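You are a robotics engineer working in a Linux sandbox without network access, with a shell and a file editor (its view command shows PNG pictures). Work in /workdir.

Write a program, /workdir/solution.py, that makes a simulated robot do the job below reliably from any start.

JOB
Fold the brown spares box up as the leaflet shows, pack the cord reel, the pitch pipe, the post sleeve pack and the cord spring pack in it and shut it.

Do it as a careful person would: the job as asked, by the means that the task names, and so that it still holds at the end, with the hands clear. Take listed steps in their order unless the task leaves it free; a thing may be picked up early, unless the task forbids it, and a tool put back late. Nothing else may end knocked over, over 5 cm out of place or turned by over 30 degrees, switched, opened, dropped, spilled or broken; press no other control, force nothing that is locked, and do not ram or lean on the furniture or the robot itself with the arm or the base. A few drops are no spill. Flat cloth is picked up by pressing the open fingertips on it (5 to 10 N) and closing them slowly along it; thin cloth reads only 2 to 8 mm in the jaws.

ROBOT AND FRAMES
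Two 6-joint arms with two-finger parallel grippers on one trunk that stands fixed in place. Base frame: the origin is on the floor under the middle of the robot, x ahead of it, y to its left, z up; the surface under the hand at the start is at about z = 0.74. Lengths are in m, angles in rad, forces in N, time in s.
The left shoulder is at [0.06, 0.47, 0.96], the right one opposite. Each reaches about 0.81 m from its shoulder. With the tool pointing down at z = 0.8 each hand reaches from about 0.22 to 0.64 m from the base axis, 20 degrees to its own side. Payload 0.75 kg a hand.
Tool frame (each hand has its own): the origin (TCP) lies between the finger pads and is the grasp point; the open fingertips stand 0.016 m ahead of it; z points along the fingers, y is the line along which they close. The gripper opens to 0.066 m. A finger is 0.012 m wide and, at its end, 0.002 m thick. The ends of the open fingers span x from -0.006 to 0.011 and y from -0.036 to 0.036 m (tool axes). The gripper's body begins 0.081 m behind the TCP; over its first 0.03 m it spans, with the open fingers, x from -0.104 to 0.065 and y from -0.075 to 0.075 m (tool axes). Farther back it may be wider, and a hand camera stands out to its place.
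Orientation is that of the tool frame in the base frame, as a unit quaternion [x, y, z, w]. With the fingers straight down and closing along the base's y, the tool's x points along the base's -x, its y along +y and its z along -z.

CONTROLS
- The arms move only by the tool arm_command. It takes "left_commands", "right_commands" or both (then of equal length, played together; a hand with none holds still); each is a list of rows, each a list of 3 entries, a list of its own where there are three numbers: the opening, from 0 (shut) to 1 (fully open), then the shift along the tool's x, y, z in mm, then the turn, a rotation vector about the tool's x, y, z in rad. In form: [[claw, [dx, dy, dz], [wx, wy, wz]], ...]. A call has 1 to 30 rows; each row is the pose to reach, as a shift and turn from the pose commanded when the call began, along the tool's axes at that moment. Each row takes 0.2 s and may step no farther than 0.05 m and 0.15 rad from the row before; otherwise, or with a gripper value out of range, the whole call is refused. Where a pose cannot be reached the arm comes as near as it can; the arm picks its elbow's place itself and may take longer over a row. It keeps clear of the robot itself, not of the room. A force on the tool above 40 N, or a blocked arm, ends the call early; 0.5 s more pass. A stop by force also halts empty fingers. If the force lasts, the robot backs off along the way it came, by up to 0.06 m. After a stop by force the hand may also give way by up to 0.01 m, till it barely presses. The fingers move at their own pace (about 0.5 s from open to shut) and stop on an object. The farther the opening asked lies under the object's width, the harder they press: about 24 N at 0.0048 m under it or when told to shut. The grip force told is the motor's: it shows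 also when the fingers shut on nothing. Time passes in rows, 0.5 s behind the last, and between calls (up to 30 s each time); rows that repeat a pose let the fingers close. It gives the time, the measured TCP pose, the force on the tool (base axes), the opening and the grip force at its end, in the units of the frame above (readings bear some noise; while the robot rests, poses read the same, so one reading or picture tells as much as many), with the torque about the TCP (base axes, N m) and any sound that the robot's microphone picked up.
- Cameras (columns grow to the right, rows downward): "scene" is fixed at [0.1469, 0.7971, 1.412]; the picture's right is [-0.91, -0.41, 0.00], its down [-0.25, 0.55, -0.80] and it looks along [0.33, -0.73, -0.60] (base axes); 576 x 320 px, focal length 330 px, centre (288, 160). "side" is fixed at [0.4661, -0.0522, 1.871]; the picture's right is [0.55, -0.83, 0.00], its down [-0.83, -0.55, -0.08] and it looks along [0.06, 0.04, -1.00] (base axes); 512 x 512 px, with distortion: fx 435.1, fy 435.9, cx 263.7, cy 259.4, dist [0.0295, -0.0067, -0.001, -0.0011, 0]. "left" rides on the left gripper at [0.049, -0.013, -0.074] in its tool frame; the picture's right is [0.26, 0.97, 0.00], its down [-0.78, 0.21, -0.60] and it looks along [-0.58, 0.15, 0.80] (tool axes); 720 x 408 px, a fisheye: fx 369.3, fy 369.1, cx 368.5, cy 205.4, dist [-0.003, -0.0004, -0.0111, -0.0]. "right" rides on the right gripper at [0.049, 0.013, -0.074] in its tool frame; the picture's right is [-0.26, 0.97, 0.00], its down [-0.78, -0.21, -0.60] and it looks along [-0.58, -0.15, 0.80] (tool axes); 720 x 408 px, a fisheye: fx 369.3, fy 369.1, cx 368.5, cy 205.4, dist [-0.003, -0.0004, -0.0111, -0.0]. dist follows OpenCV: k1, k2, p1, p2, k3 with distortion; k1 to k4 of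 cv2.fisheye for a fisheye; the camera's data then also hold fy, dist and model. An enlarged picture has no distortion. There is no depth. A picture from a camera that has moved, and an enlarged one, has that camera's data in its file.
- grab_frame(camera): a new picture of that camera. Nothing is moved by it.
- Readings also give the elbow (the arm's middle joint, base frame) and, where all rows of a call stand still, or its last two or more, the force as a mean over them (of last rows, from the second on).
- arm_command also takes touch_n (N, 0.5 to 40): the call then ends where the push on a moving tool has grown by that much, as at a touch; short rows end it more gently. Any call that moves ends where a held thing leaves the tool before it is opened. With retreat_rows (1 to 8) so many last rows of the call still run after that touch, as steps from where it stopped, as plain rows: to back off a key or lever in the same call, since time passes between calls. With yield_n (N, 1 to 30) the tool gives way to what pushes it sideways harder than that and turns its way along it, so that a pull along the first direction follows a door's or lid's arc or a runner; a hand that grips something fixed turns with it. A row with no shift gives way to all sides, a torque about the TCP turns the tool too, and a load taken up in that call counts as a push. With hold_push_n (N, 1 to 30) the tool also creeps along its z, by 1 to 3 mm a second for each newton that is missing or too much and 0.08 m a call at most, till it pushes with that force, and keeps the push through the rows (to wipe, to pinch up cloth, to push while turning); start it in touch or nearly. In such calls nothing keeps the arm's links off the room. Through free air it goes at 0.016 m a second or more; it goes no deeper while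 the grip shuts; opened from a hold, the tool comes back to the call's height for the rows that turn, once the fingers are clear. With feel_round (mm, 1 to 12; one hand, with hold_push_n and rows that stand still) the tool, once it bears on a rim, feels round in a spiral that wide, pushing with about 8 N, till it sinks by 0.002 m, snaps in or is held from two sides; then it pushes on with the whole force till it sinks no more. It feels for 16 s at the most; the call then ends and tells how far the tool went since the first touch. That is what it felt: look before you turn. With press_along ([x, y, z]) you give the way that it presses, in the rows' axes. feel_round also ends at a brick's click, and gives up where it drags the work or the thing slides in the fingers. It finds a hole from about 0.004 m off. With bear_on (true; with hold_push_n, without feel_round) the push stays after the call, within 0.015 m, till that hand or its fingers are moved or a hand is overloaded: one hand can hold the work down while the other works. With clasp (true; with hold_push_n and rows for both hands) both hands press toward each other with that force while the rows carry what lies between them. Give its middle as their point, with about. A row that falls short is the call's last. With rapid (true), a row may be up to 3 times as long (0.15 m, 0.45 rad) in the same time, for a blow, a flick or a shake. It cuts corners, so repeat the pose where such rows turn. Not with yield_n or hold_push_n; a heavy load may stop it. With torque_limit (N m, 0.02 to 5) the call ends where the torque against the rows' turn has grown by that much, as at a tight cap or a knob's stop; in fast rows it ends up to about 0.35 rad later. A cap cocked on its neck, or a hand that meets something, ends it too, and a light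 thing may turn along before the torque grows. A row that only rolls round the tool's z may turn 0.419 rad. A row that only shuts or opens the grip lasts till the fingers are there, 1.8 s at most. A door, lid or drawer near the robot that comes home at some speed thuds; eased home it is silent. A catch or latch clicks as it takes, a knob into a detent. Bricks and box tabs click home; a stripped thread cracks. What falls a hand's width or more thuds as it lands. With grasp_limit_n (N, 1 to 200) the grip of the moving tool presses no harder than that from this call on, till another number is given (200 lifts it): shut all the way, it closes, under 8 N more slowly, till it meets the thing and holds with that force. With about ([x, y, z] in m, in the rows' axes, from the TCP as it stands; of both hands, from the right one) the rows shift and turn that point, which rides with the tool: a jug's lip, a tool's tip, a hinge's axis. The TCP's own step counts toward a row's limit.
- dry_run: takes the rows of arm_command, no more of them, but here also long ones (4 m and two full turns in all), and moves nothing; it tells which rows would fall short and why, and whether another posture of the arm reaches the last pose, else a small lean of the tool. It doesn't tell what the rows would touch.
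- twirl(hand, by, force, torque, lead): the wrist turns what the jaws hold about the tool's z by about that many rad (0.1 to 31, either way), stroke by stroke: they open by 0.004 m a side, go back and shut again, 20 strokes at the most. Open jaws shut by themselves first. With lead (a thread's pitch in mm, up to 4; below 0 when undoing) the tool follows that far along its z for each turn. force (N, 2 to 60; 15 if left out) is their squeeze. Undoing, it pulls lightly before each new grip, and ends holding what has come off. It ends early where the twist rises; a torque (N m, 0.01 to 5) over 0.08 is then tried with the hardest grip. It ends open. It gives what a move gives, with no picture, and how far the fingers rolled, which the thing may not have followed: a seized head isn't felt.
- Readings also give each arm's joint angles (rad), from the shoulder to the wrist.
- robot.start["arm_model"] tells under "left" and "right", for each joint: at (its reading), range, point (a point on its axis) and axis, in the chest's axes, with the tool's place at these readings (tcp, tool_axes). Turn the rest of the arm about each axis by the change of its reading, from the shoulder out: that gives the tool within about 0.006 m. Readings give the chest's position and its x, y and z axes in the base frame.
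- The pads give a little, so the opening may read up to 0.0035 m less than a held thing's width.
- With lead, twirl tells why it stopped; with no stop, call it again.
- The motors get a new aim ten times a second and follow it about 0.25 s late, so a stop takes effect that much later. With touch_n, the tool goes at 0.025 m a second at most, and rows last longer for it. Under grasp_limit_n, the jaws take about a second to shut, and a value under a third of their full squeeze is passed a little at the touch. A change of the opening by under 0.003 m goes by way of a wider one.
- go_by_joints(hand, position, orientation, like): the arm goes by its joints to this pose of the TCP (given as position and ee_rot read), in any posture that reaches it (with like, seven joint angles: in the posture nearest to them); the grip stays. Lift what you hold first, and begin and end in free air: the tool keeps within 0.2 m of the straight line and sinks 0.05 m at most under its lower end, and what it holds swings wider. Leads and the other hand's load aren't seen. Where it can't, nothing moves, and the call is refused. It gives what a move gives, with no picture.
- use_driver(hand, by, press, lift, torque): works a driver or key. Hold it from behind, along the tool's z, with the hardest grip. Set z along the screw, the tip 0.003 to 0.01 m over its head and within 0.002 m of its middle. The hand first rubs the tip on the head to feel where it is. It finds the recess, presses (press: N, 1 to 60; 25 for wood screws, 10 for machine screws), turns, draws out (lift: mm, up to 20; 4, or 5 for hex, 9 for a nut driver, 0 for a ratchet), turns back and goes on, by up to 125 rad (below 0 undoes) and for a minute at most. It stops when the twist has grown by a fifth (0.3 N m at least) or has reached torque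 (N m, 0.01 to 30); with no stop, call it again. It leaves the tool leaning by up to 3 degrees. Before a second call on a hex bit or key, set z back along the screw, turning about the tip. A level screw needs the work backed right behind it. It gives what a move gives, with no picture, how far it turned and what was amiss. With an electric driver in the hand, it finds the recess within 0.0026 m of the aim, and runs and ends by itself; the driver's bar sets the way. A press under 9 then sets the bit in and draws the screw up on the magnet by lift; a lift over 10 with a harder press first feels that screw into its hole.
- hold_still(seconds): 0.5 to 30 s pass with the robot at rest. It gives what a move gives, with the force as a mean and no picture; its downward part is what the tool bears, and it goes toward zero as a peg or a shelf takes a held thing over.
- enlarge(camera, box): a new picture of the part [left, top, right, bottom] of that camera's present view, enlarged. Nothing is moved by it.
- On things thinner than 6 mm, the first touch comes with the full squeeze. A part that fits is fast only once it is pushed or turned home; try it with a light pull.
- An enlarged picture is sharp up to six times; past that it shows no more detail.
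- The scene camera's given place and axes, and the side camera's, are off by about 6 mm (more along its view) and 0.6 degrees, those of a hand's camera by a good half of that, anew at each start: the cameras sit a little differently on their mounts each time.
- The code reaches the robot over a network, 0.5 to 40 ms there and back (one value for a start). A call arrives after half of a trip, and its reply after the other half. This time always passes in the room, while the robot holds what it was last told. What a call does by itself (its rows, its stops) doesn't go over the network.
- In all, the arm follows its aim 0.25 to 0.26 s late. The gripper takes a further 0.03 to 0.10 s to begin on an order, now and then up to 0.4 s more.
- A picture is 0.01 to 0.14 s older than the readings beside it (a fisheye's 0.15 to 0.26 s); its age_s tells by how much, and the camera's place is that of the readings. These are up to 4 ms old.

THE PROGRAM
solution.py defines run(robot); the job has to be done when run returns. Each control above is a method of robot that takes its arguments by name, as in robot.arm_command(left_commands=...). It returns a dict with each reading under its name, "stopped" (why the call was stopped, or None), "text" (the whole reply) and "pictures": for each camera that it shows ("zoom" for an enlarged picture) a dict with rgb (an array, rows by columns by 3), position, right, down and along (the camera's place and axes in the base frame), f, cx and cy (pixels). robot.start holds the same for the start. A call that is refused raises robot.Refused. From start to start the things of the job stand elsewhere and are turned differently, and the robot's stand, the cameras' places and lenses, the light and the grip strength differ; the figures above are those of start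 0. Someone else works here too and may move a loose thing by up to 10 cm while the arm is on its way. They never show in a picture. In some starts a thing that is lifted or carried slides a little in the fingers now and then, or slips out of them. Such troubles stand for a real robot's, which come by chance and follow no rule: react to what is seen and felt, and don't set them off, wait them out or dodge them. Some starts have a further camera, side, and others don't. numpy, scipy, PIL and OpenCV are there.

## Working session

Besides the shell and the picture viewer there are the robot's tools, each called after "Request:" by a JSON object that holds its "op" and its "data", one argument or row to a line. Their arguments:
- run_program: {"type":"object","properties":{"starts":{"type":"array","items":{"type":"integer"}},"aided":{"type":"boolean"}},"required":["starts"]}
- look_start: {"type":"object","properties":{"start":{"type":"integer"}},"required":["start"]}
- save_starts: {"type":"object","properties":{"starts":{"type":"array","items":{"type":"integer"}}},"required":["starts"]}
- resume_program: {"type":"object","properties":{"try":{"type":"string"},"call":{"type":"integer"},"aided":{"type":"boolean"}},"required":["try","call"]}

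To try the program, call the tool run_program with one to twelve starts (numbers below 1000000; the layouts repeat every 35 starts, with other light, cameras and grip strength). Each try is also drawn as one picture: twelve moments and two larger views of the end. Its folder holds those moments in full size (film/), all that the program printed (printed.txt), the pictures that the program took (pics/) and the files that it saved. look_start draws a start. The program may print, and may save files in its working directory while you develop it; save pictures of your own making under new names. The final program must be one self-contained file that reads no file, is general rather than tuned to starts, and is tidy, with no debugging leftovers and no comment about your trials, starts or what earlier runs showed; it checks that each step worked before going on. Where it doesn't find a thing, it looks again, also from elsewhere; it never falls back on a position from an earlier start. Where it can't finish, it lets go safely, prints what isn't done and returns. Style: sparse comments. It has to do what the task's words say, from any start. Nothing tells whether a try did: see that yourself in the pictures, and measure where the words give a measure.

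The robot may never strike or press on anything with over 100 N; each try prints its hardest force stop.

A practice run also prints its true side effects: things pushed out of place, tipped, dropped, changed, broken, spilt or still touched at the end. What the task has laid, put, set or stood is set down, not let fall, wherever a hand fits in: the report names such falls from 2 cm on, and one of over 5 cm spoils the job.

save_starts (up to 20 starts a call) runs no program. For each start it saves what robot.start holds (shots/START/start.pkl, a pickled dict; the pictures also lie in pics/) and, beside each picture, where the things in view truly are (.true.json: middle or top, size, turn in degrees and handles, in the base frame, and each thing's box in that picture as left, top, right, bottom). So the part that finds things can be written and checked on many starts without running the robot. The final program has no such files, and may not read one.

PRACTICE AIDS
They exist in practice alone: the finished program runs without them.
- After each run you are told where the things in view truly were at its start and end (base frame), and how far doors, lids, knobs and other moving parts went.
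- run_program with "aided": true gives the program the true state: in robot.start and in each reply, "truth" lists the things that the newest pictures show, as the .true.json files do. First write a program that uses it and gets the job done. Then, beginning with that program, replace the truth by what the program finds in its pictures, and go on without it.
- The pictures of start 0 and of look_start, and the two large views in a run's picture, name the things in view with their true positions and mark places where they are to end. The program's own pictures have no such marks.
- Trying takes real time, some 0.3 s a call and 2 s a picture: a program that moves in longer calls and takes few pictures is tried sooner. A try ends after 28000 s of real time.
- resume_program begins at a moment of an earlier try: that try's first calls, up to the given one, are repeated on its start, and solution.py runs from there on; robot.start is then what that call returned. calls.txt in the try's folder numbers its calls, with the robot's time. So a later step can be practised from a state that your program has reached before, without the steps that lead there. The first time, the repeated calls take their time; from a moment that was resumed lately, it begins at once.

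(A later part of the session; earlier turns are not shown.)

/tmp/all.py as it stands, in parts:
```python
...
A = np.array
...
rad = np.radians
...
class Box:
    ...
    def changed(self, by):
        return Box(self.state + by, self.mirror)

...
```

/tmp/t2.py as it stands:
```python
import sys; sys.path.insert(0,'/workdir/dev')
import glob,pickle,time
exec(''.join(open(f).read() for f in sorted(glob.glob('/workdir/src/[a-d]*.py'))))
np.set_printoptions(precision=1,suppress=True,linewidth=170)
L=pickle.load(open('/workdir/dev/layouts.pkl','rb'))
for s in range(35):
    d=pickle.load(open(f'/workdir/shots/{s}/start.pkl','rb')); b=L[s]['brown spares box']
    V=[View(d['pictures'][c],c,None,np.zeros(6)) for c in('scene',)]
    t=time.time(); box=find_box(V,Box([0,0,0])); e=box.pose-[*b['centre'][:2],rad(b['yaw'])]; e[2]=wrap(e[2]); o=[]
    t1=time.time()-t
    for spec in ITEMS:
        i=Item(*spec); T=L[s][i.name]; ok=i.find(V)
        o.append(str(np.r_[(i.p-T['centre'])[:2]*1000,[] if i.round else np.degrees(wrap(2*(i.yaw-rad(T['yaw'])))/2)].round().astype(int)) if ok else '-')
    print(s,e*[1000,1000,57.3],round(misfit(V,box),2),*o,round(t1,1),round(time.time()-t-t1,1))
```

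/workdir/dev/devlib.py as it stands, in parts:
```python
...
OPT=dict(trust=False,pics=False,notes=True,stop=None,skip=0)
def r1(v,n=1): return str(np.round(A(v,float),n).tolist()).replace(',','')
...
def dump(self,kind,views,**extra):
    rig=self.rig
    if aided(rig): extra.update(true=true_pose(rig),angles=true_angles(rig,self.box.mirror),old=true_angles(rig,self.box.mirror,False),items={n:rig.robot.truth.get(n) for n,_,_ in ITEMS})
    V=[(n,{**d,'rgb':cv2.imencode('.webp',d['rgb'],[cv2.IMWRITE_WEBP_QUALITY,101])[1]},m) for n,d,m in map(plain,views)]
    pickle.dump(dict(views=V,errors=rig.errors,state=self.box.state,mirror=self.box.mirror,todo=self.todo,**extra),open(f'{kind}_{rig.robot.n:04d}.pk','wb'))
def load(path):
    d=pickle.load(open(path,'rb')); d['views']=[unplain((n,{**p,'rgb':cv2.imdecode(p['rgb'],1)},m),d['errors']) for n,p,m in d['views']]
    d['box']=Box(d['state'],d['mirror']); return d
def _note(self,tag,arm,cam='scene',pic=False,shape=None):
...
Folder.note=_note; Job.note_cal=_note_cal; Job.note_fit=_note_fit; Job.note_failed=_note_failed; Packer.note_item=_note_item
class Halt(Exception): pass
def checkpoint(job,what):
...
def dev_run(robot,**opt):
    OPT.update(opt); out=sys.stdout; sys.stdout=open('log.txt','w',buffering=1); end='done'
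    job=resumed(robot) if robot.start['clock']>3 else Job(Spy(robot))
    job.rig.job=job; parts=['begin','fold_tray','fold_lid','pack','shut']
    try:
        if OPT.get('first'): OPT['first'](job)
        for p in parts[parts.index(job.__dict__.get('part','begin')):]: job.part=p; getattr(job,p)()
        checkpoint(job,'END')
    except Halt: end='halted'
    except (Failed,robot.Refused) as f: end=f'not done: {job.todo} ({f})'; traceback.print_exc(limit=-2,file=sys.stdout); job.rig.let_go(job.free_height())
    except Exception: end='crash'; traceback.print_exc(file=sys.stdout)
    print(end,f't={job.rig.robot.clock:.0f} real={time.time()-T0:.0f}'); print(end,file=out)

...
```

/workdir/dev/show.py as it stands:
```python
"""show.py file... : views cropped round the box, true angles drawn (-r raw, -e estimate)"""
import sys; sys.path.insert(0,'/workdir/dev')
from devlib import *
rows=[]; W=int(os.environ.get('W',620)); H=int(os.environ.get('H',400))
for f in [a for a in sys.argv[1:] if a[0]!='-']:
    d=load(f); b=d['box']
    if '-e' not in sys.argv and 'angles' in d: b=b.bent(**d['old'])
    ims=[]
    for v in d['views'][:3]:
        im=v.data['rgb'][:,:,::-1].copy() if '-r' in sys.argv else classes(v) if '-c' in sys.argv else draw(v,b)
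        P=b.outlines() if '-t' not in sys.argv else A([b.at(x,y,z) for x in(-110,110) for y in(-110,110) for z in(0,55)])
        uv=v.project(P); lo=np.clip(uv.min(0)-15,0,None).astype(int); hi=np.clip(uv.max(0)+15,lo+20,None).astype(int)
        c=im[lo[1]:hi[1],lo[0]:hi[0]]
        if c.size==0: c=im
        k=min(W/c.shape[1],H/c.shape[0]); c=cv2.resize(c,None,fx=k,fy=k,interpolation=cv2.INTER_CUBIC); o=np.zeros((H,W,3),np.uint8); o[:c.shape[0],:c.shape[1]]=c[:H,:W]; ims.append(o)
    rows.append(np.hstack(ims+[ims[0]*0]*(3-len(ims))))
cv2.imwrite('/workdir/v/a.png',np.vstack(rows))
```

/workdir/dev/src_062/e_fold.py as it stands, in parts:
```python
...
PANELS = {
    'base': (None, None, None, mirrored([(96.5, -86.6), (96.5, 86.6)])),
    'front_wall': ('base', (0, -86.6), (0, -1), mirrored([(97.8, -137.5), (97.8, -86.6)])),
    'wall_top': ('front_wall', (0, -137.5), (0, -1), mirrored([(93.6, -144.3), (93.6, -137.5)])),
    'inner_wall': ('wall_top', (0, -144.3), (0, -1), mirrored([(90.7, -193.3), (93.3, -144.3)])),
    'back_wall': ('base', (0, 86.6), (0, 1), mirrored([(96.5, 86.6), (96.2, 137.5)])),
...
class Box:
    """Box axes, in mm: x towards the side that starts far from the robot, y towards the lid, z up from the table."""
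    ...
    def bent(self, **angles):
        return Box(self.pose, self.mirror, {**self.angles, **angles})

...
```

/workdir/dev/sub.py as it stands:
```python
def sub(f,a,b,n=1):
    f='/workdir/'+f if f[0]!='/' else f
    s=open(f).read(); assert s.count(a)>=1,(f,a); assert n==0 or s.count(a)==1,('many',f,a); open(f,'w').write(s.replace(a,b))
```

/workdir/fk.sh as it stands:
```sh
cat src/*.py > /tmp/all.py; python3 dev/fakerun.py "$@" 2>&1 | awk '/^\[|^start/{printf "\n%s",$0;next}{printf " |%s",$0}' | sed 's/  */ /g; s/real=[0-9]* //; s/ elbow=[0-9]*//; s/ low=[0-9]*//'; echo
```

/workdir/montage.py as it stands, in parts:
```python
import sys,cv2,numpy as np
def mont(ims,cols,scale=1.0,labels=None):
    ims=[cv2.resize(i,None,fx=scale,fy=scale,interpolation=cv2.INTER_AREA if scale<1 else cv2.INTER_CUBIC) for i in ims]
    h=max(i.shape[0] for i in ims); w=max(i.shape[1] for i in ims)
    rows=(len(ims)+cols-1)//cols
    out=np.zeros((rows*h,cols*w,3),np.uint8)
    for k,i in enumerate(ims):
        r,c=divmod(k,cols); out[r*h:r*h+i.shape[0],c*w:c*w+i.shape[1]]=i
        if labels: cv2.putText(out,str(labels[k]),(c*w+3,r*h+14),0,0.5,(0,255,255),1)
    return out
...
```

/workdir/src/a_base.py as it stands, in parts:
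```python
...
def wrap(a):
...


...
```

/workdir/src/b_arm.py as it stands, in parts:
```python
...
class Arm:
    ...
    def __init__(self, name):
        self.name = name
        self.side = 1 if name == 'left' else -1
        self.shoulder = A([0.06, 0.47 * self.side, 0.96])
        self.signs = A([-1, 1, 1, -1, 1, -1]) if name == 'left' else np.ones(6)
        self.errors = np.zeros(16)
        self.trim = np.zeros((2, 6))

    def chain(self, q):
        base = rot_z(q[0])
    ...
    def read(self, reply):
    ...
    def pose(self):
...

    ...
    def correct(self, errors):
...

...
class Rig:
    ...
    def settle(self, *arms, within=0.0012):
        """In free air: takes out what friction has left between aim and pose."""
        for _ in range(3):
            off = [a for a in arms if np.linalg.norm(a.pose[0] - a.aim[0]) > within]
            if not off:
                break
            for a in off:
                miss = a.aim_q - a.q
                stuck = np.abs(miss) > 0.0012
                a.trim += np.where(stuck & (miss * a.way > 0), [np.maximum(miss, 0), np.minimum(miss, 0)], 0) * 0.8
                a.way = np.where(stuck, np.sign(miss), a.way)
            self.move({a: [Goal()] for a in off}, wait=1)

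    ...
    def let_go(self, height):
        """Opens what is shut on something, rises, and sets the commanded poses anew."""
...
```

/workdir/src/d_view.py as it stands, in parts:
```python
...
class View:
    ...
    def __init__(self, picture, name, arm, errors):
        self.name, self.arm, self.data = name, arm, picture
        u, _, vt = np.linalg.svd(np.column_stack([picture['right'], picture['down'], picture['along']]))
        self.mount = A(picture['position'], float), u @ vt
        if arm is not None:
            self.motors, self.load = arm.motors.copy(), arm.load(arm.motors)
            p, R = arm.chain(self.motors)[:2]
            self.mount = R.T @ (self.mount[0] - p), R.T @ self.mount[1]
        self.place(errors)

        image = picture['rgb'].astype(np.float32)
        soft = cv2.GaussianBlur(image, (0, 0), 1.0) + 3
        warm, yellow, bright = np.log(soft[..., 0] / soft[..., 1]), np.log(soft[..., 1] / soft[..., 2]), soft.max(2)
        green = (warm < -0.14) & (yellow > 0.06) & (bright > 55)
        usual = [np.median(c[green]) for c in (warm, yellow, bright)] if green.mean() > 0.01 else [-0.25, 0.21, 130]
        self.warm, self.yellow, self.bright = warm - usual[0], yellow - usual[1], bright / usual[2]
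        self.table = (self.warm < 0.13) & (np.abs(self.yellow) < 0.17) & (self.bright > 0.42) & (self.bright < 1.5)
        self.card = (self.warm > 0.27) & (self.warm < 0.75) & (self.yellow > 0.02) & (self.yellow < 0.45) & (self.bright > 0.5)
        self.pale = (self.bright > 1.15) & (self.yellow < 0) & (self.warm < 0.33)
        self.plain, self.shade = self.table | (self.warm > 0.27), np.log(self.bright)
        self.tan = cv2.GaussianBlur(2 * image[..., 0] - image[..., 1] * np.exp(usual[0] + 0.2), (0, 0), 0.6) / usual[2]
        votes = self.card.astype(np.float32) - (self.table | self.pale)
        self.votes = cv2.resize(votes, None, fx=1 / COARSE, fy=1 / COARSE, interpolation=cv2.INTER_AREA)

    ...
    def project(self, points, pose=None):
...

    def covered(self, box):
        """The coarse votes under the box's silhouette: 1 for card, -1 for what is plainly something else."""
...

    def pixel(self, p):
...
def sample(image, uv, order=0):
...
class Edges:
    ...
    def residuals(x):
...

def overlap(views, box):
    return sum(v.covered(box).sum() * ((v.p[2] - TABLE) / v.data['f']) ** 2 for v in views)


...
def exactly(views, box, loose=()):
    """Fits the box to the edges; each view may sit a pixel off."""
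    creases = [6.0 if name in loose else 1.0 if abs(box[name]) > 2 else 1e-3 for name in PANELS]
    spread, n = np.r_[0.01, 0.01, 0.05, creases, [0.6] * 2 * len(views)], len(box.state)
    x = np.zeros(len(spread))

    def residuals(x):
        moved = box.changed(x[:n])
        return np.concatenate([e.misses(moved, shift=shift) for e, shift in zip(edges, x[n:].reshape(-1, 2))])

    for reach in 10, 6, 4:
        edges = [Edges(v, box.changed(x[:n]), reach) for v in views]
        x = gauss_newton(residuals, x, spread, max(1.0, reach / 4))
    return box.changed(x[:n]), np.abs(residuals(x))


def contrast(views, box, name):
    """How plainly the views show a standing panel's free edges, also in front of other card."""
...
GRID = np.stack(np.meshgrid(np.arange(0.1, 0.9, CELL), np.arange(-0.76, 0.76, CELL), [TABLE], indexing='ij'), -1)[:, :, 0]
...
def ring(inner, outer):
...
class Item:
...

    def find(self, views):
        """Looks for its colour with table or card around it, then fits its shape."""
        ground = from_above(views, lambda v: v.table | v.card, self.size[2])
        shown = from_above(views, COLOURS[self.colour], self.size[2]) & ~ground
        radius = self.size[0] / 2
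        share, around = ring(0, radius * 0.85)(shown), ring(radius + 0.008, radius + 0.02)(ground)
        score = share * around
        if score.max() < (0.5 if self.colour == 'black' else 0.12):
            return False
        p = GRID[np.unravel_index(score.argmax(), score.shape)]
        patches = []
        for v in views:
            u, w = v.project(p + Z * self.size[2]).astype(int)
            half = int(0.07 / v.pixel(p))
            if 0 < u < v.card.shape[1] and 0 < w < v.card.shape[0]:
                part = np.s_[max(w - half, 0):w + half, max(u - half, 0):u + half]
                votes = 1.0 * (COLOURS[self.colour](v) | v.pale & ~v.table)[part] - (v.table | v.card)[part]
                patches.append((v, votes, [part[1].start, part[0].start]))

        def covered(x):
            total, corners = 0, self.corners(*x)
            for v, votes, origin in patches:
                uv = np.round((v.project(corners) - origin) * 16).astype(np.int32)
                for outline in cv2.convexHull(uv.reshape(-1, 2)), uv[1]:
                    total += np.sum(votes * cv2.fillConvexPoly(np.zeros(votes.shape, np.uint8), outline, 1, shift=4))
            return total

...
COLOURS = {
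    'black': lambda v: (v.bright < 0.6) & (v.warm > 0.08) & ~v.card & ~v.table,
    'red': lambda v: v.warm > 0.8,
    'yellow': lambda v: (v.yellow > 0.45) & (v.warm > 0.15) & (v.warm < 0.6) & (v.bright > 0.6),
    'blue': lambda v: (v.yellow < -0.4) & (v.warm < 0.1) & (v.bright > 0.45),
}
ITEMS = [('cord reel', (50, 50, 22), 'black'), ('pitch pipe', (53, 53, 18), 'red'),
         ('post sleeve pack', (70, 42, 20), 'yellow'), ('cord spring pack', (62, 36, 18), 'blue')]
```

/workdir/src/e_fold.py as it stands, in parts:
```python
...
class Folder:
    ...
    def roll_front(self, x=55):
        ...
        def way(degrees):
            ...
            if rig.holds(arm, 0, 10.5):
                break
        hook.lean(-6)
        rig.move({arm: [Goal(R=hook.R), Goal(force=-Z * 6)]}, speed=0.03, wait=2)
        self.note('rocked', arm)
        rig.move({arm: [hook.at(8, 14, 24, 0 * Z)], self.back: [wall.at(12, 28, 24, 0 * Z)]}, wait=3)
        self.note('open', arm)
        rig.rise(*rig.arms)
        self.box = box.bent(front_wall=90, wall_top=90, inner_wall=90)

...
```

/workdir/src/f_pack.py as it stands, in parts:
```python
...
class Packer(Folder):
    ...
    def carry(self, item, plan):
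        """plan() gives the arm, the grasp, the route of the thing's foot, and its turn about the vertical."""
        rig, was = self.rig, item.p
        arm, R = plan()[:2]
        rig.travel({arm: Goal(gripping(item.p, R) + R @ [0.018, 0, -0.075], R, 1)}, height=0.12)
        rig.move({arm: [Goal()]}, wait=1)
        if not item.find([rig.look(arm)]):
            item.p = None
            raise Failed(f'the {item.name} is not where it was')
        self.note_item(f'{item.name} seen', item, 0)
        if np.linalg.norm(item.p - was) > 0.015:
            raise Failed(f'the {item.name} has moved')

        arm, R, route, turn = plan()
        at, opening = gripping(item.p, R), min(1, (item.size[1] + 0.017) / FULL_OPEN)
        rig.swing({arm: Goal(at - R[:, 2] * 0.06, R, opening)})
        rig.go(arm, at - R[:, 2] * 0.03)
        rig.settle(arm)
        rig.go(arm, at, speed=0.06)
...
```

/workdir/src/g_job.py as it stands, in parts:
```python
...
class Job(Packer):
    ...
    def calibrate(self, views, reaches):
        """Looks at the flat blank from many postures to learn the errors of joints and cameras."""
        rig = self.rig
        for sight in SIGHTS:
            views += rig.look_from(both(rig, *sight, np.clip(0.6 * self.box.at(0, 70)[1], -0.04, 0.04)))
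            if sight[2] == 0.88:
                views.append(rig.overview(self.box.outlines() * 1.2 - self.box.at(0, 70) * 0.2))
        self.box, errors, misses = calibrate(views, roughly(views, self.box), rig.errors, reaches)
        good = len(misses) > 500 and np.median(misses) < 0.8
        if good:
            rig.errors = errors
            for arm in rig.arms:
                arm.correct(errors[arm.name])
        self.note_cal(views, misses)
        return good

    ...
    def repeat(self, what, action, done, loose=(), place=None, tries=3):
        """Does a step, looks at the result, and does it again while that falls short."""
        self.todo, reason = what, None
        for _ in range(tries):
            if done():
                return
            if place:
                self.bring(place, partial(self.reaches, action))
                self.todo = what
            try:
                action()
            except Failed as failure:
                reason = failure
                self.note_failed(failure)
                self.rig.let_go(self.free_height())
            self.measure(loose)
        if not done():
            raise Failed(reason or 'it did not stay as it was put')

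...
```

```bash
cd /workdir; ls runs/070_start5/pics | tail -22 | tr '\n' ' '; cd runs/070_start5/pics; python3 /workdir/montage.py /workdir/v/a.png 3 0.85 $(ls *.png | grep -v scene | tail -7 | head -6)
```

```text
495_left.json 495_left.png 496_right.json 496_right.png 497_zoom.json 497_zoom.png 503_left.json 503_left.png 512_left.json 512_left.png 513_right.json 513_right.png 514_zoom.json 514_zoom.png 518_left.json 518_left.png 527_left.json 527_left.png 537_left.json 537_left.png 546_left.json 546_left.png 
```

View /workdir/v/a.png

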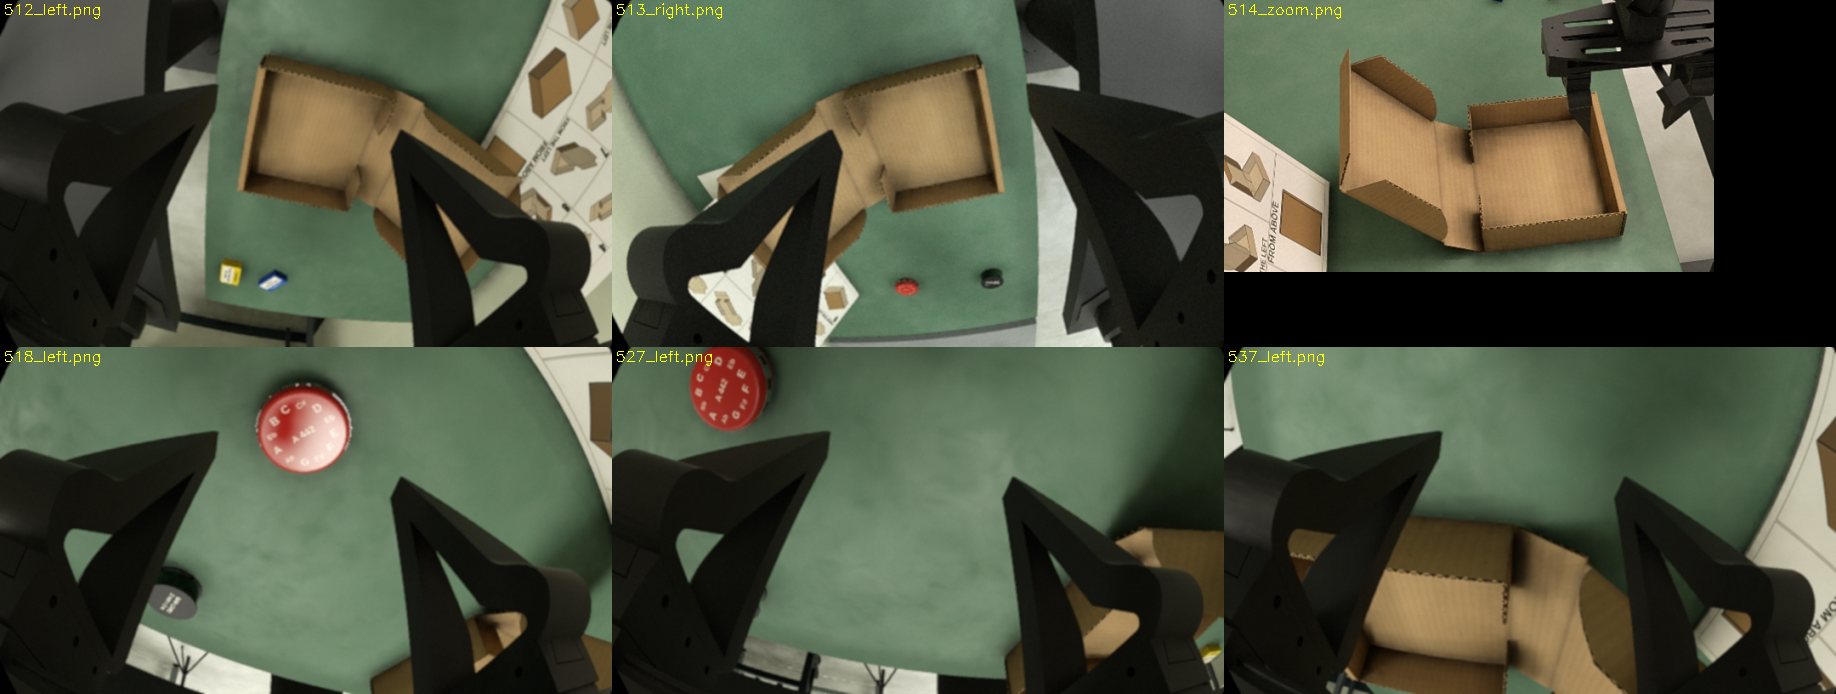

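```bash
cd /workdir && python3 - <<'E'
import sys,re; sys.path.insert(0,'/workdir/dev')
from sub import sub
s=open('src/d_view.py').read()
a=s.index('    def find(self, views):'); b=s.index('        p = GRID[np.unravel_index')
s=s[:a]+'''    def votes(self, view):
        """For each pixel, 1 where it may show the thing, -1 where it shows something else, else 0."""
        own = COLOURS[self.colour](view)
        other = np.any([view.table, view.card] + [COLOURS[c](view) for c in COLOURS if c not in (self.colour, 'black')], 0)
        return np.where(own, 1.0, np.where(other, -1.0, view.pale * 0.5)) * view.open

    def find(self, views):
        """Looks for its colour with something else all round, then fits its shape."""
        radius, score, votes = self.size[0] / 2, 0, [self.votes(v) for v in views]
        for v, vote in zip(views, votes):
            vote = sample(vote, v.project(GRID + Z * self.size[2]))
            inside = ring(0, radius * 0.85)
            share, around = inside(vote), ring(radius + 0.008, radius + 0.02)(vote < 0)
            own = np.minimum(1, inside(vote == 1) / (0.6 if self.round else 0.2))
            score += np.where(share > 0, share * own * around ** 2, share / 4)
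        if score.max() < 0.2:
            return False
'''+s[b:]
a=s.index("        patches = []\n"); b=s.index('        def covered(x):')
s=s[:a]+'''        patches = []
        for v, vote in zip(views, votes):
            u, w = v.project(p + Z * self.size[2]).astype(int)
            half = int(0.07 / v.pixel(p))
            if 0 < u < vote.shape[1] and 0 < w < vote.shape[0]:
                part = np.s_[max(w - half, 0):w + half, max(u - half, 0):u + half]
                patches.append((v, vote[part], [part[1].start, part[0].start]))

'''+s[b:]
s=s.replace("""    'black': lambda v: (v.bright < 0.6) & (v.warm > 0.08) & ~v.card & ~v.table,
    'red': lambda v: v.warm > 0.8,
""","""    'black': lambda v: (v.bright < 1.15) & (v.warm > 0.1) & (v.warm < 0.4) & (np.abs(v.yellow + 0.18) < 0.2) & ~v.table,
    'red': lambda v: (v.warm > 0.8) | (v.warm > 0.45) & (v.yellow < -0.05),
""")
s=s.replace('''        self.tan = ''','''        self.open = arm is None or arm.sight
        self.tan = ''',1)
open('src/d_view.py','w').write(s)
sub('src/d_view.py','''    return box.changed(x[:n]), np.abs(residuals(x))
''','''    return box.changed(x[:n] * [1, 1, 1, *(name in loose for name in PANELS)]), np.abs(residuals(x))
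''')
sub('src/d_view.py','''def overlap(views, box):''','''def past_fingers(views):
    """The pixels of a hand's camera that its open fingers leave free, from views of different places."""
    hidden = np.mean([~v.table & (v.bright < 0.6) for v in views], 0) > 0.8
    return cv2.dilate(hidden.astype(np.uint8), np.ones((9, 9))) == 0


def overlap(views, box):''')
sub('src/b_arm.py','''        self.trim = np.zeros((2, 6))
''','''        self.trim = np.zeros((2, 6))
        self.sight = True
''')
sub('src/d_view.py','''        self.open = arm is None or arm.sight
''','')
sub('src/d_view.py',"view.pale * 0.5)) * view.open","view.pale * 0.5)) * (view.arm.sight if view.arm else 1)")
sub('src/g_job.py','''                arm.correct(errors[arm.name])
''','''                arm.correct(errors[arm.name])
                arm.sight = past_fingers([v for v in views if v.arm is arm])
''')
sub('src/b_arm.py',"a.trim += np.where(stuck & (miss * a.way > 0), [np.maximum(miss, 0), np.minimum(miss, 0)], 0) * 0.8","a.trim += A([a.way > 0.9, a.way < -0.9]) * stuck * miss * 0.8")
sub('src/e_fold.py',"        self.box = box.bent(front_wall=90, wall_top=90, inner_wall=90)","        self.box = box.bent(**{name: 90 for name in PANELS if 'front' in name or name.endswith(('side', 'top', 'inner_wall'))})")
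sub('dev/devlib.py',"    d['box']=Box(d['state'],d['mirror']); return d","""    for v in d['views']:
        if v.arm and v.name in d.get('sight',{}): v.arm.sight=d['sight'][v.name] is True or cv2.imdecode(d['sight'][v.name],0)>0
    d['box']=Box(d['state'],d['mirror']); return d""")
sub('dev/devlib.py',"todo=self.todo,**extra)","todo=self.todo,sight={a.name:a.sight is True or cv2.imencode('.png',a.sight*np.uint8(255))[1] for a in rig.arms},**extra)")
sub('dev/devlib.py',"class Halt(Exception): pass","""_settle,_find=Rig.settle,Item.find
def settle(self,*arms,**k):
    before=[(a.way.copy(),a.aim_q-a.q,np.linalg.norm(a.pose[0]-a.aim[0])) for a in arms]; _settle(self,*arms,**k)
    with open('settle.txt','a') as f:
        for a,(w,m,e) in zip(arms,before): print(self.robot.n,a.side,*np.round(np.r_[a.aim_q,w,m*1000,e*1000,np.linalg.norm(a.pose[0]-a.aim[0])*1000],2),file=f)
def find(self,views):
    ok=_find(self,views); job=OPT.get('job')
    if job:
        if len(views)==1: dump(job,'item',views,item=self.name)
        if ok: job.note_item(f'{self.name} found',self,0)
        else: print('    ',self.name,'not found in',len(views))
    return ok
Rig.settle,Item.find=settle,find
class Halt(Exception): pass""")
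sub('dev/devlib.py',"job.rig.job=job; parts","OPT['job']=job.rig.job=job; parts")
sub('src/f_pack.py',"        self.note_item(f'{item.name} seen', item, 0)\n","")
E
cat > /tmp/t6.py <<'E'
import sys; sys.path.insert(0,'/workdir/dev')
from devlib import *
for f in sys.argv[1:]:
    d=load(f); V=d['views']
    if 'sight' not in d:
        for n in 'left','right':
            m=past_fingers([v for v in load('/workdir/runs/069_start5/cal_0031.pk')['views'] if v.name==n])
            for v in V:
                if v.name==n: v.arm.sight=m
    for W in [V,V[:8]] if len(V)>15 else [V]:
        o=[]
        for spec in ITEMS:
            if d.get('item',spec[0])!=spec[0]: continue
            i=Item(*spec); T=d['items'][i.name]; t=time.time(); ok=i.find(W)
            o.append(r1(np.r_[(i.p-T['centre'])[:2]*1000,[] if i.round else np.degrees(wrap(2*(i.yaw-rad(T['yaw'])))/2)],0) if ok and T else '-' if not ok else '?')
        print(f[-26:],len(W),*o,round(time.time()-t,1))
E
python3 /tmp/t6.py runs/069_start5/cal_0031.pk runs/070_start5/fit_0463.pk runs/069_start5/fit_0081.pk
sed -i "s/for c in('scene',)\]/for c in('scene','side')]/; s/ok=i.find(V)/ok=i.find(V[1:])/; s/box=find_box(V,Box(\[0,0,0\]));/box=Box([0,0,0]);/; s/print(s,e\*\[1000,1000,57.3\],round(misfit(V,box),2),\*o.*/print(s,*o)/" /tmp/t2.py; python3 /tmp/t2.py | awk '{printf "%s; ",$0} NR%3==0{print ""}' | sed 's/  */ /g'
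```

```text
uns/069_start5/cal_0031.pk 21 [-4.0 -1.0] [-6.0 1.0] [0.0 3.0 1.0] [-0.0 3.0 1.0] 2.2
uns/069_start5/cal_0031.pk 8 [-4.0 0.0] [-5.0 1.0] [1.0 3.0 2.0] [-0.0 3.0 1.0] 0.8
uns/070_start5/fit_0463.pk 3 [-0.0 -5.0] [-3.0 -2.0] [4.0 5.0 2.0] [-2.0 4.0 -1.0] 0.3
uns/069_start5/fit_0081.pk 3 [-2.0 -2.0] [-6.0 -1.0] [4.0 5.0 -3.0] [-1.0 5.0 1.0] 0.3
0 [-9 8] [-13 6] [-15 6 -3] [-13 6 3]; 1 [-23 -15] [ 2 -1] - [ 4 -7 0]; 2 [-24 -67] [-8 -7] [-1 -6 2] [-8 -4 0]; 
3 [-25 -13] [-6 -4] [-9 -5 -1] [-6 -2 0]; 4 [ -92 -527] [ -1 -11] [-3 -6 -1] -; 5 [6 6] - - -; 
6 [-3 0] [-1 5] [-6 1 0] [-4 -1 1]; 7 [8 3] - [-1 3 4] -; 8 [ 77 -585] [-3 14] - [-5 14 1]; 
9 [-3 3] - - [-3 1 -5]; 10 [ 3 -1] [5 2] [ 7 -5 2] [ 7 -3 2]; 11 [-1 -7] [-2 -4] - [-6 -3 1]; 
12 [ 9 -5] [ 7 -5] [ 6 -7 1] [ 6 -4 -1]; 13 [ 2 10] [3 8] - [-1 5 1]; 14 [ 50 -374] [-6 -2] - [-3 7 3]; 
15 [-10 7] [-12 1] [-12 7 1] -; 16 [ -95 -492] [-16 4] - -; 17 [-1 -5] [-6 -5] [-3 -5 -2] [-4 -4 1]; 
18 [ -26 -571] [-4 -3] - [ 3 -5 -1]; 19 [-1 -1] [-5 0] [-4 1 -2] [-5 -2 -1]; 20 [-16 0] [-17 2] [-11 3 0] [-16 -3 0]; 
21 [1 0] [ 1 -4] - -; 22 [ 112 -472] [ 2 -9] [-3 -8 0] [ 0 -11 1]; 23 [-3 1] [1 3] [0 6 1] [3 5 1]; 
24 [147 -58] [-4 2] - [-4 3 3]; 25 [2 0] [2 2] - -; 26 [ 47 -10] [-1 -2] - -; 
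27 [ 2 -1] [ 5 -1] - [ 9 -5 0]; 28 [2 4] [7 5] [ 1 7 -22] [ 5 0 -3]; 29 [ 7 -3] [ 4 -2] - [-1 -4 0]; 
30 [9 2] [7 5] [ 1 0 12] [ 4 3 -3]; 31 [-3 -7] [ 1 -7] [ 0 -4 -1] -; 32 [-7 -2] [-7 -1] - [-2 0 -2]; 
33 [3 3] [-2 5] [1 2 2] [ 0 2 -1]; 34 [-4 15] [1 8] - [ 7 9 -1]; 
```

```bash
cd /workdir && cat > /tmp/t7.py <<'E'
import sys; sys.path.insert(0,'/workdir/dev')
from devlib import *
for f in '0357','0373','0398','0423','0447','0463':
    d=load(f'/workdir/runs/070_start5/fit_{f}.pk'); V=d['views']; b=d['box']; T=d['old']
    for name in 'flap','far_wing','near_wing':
        an=np.arange(-40,131,2.0); s=A([contrast(V,b.bent(**{name:a}),name) for a in an]); k=s.argmax(); far=np.abs(an-an[k])>18
        print(f,name,'true %.0f est %.0f best %.0f score %.1f other %.1f @%.0f'%(T[name],b[name],an[k],s[k],s[far].max(),an[far][s[far].argmax()]))
E
python3 /tmp/t7.py; R=runs/070_start5; python3 dev/show.py -e $R/fit_0357.pk $R/fit_0423.pk $R/fit_0447.pk
```

```text
0357 flap true 1 est -7 best -22 score 22.3 other 21.4 @-2
0357 far_wing true 0 est 0 best 2 score 35.0 other 21.0 @-18
0357 near_wing true 0 est 0 best -4 score 14.8 other 8.6 @34
0373 flap true 1 est 1 best -2 score 18.9 other 13.8 @18
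0373 far_wing true 0 est 0 best 0 score 27.5 other 17.4 @20
0373 near_wing true 0 est 0 best 48 score 9.4 other 7.5 @-12
0398 flap true 1 est 2 best 4 score 23.1 other 16.7 @-22
0398 far_wing true 91 est 90 best 88 score 32.0 other 9.9 @-12
0398 near_wing true 0 est 0 best 42 score 9.4 other 7.5 @-8
0423 flap true 2 est 1 best 4 score 23.3 other 14.1 @-20
0423 far_wing true 91 est 90 best 86 score 28.8 other 10.0 @-12
0423 near_wing true 90 est 98 best 122 score 11.4 other 10.3 @100
0447 flap true 60 est 63 best 30 score 17.5 other 15.3 @66
0447 far_wing true 91 est 90 best 86 score 25.0 other 7.7 @112
0447 near_wing true 90 est 90 best 100 score 10.0 other 9.3 @120
0463 flap true 60 est 63 best 60 score 15.1 other 8.1 @92
0463 far_wing true 91 est 89 best 92 score 31.7 other 15.0 @72
0463 near_wing true 90 est 87 best 90 score 34.3 other 19.5 @70
```

View /workdir/v/a.png

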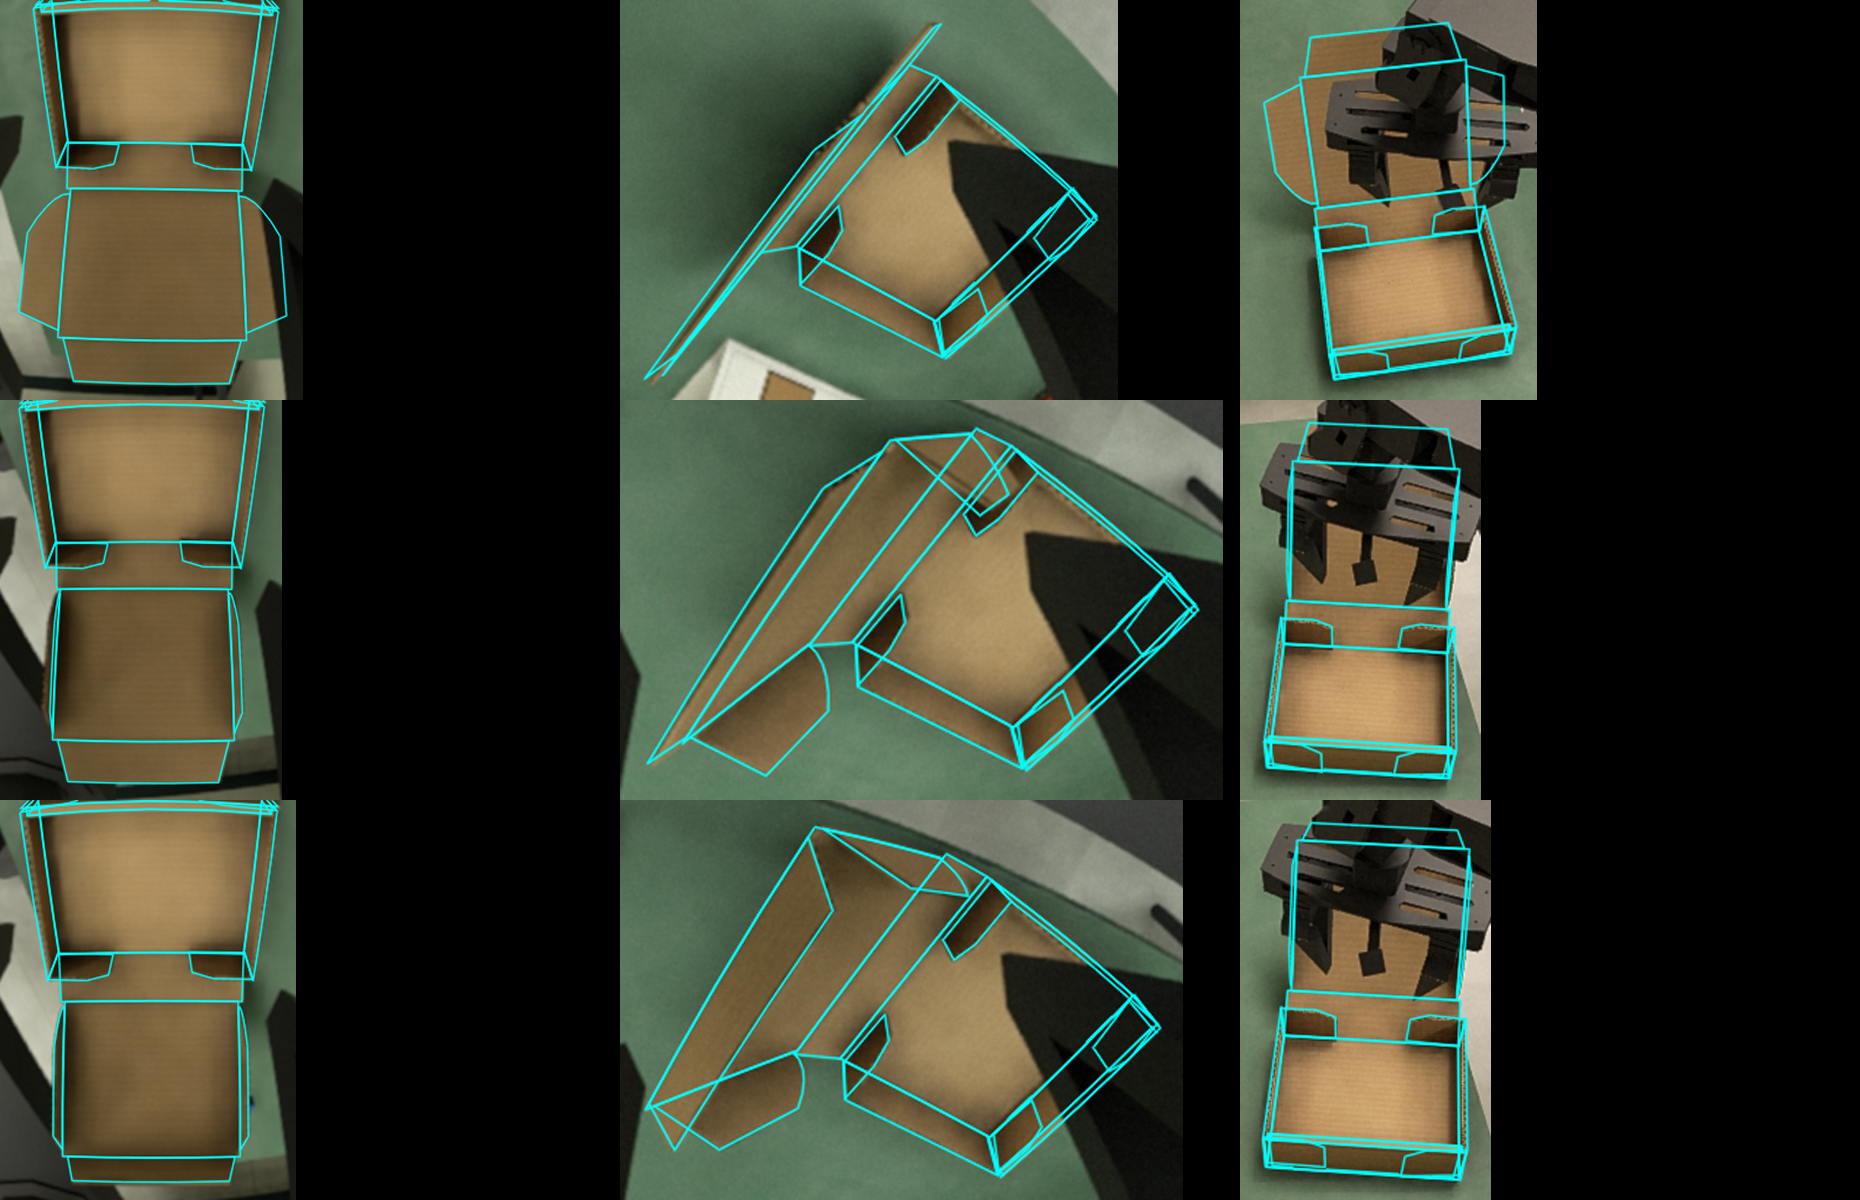

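```bash
cd /workdir && python3 - <<'E'
import sys,re; sys.path.insert(0,'/workdir/dev')
from sub import sub
sub('src/d_view.py',"""        own = COLOURS[self.colour](view)
        other = np.any([view.table, view.card] + [COLOURS[c](view) for c in COLOURS if c not in (self.colour, 'black')], 0)
        return np.where(own, 1.0, np.where(other, -1.0, view.pale * 0.5)) * (view.arm.sight if view.arm else 1)
""","""        other = np.any([view.table, view.card] + [COLOURS[c](view) for c in COLOURS if c not in (self.colour, 'black')], 0)
        if view.arm is None and self.colour == 'black':
            return -1.0 * other
        votes = np.where(COLOURS[self.colour](view), 1.0, np.where(other, -1.0, view.pale * 0.5))
        return votes * view.arm.sight if view.arm else votes
""")
sub('src/d_view.py',"        if score.max() < 0.2:\n","        self.score = score.max()\n        if score.max() < 0.2:\n")
sub('src/g_job.py',"""            if done():
                return
            try:
                action()
            except Failed as failure:
                reason = failure
                self.note_failed(failure)
                self.rig.let_go(0.12)
""","""            if done():
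                return
            was = item.p
            try:
                action()
            except Failed as failure:
                reason = failure
                self.note_failed(failure)
                self.rig.let_go(0.12)
                item.p = None if item.p is was else item.p
""")
sub('dev/devlib.py',"f'{self.name} found',self,0","f'{self.name} found ({self.score:.2f})',self,0")
sub('dev/devlib.py',"'not found in',len(views)","'not found in',len(views),round(self.score,2)")
E
cat > solution.py <<'E'
import sys; sys.path.insert(0,'/workdir/dev')
from devlib import *
def run(robot): dev_run(robot, trust=False, pics=False, notes=False, stop='lifting the far side')
E
cat > logs.sh <<'E'
# logs.sh n [width]: logs of the last n runs
for d in $(ls -d /workdir/runs/* | tail -$1); do echo "== $d"; cut -c1-${2:-170} $d/log.txt | sed 's/\.0\b//g; s/^ *//' ; done
E
chmod +x logs.sh; ./fk.sh -p 19 | tail -2
```

```text
start 19 |Traceback (most recent call last): | File "/workdir/dev/fakerun.py", line 36, in <module> | if '-p' in sys.argv: job.begin(); job.box=job.box.bent(front_wall=90,wall_top=90,inner_wall=90,far_side=90,near_side=90,back_wall=35,lid=27,flap=60,far_wing=90,near_wing=90).moved_to(*PACKING); job.pack() | ~~~~~~~~~^^ | File "/tmp/all.py", line 1687, in begin | self.clear_table(self.find_blank()) | ~~~~~~~~~~~~~~~^^ | File "/tmp/all.py", line 1518, in find_blank | if misfit(views, self.box) < 0.3 and self.calibrate(views, (40, 30, 20, 12, 6, 4)): | ~~~~~~~~~~~~~~^^^^^^^^^^^^^^^^^^^^^^^^^^^^^^^ | File "/tmp/all.py", line 1510, in calibrate | arm.sight = past_fingers([v for v in views if v.arm is arm]) | ^^^^^ |AttributeError: 'NoneType' object has no attribute 'arm'
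```

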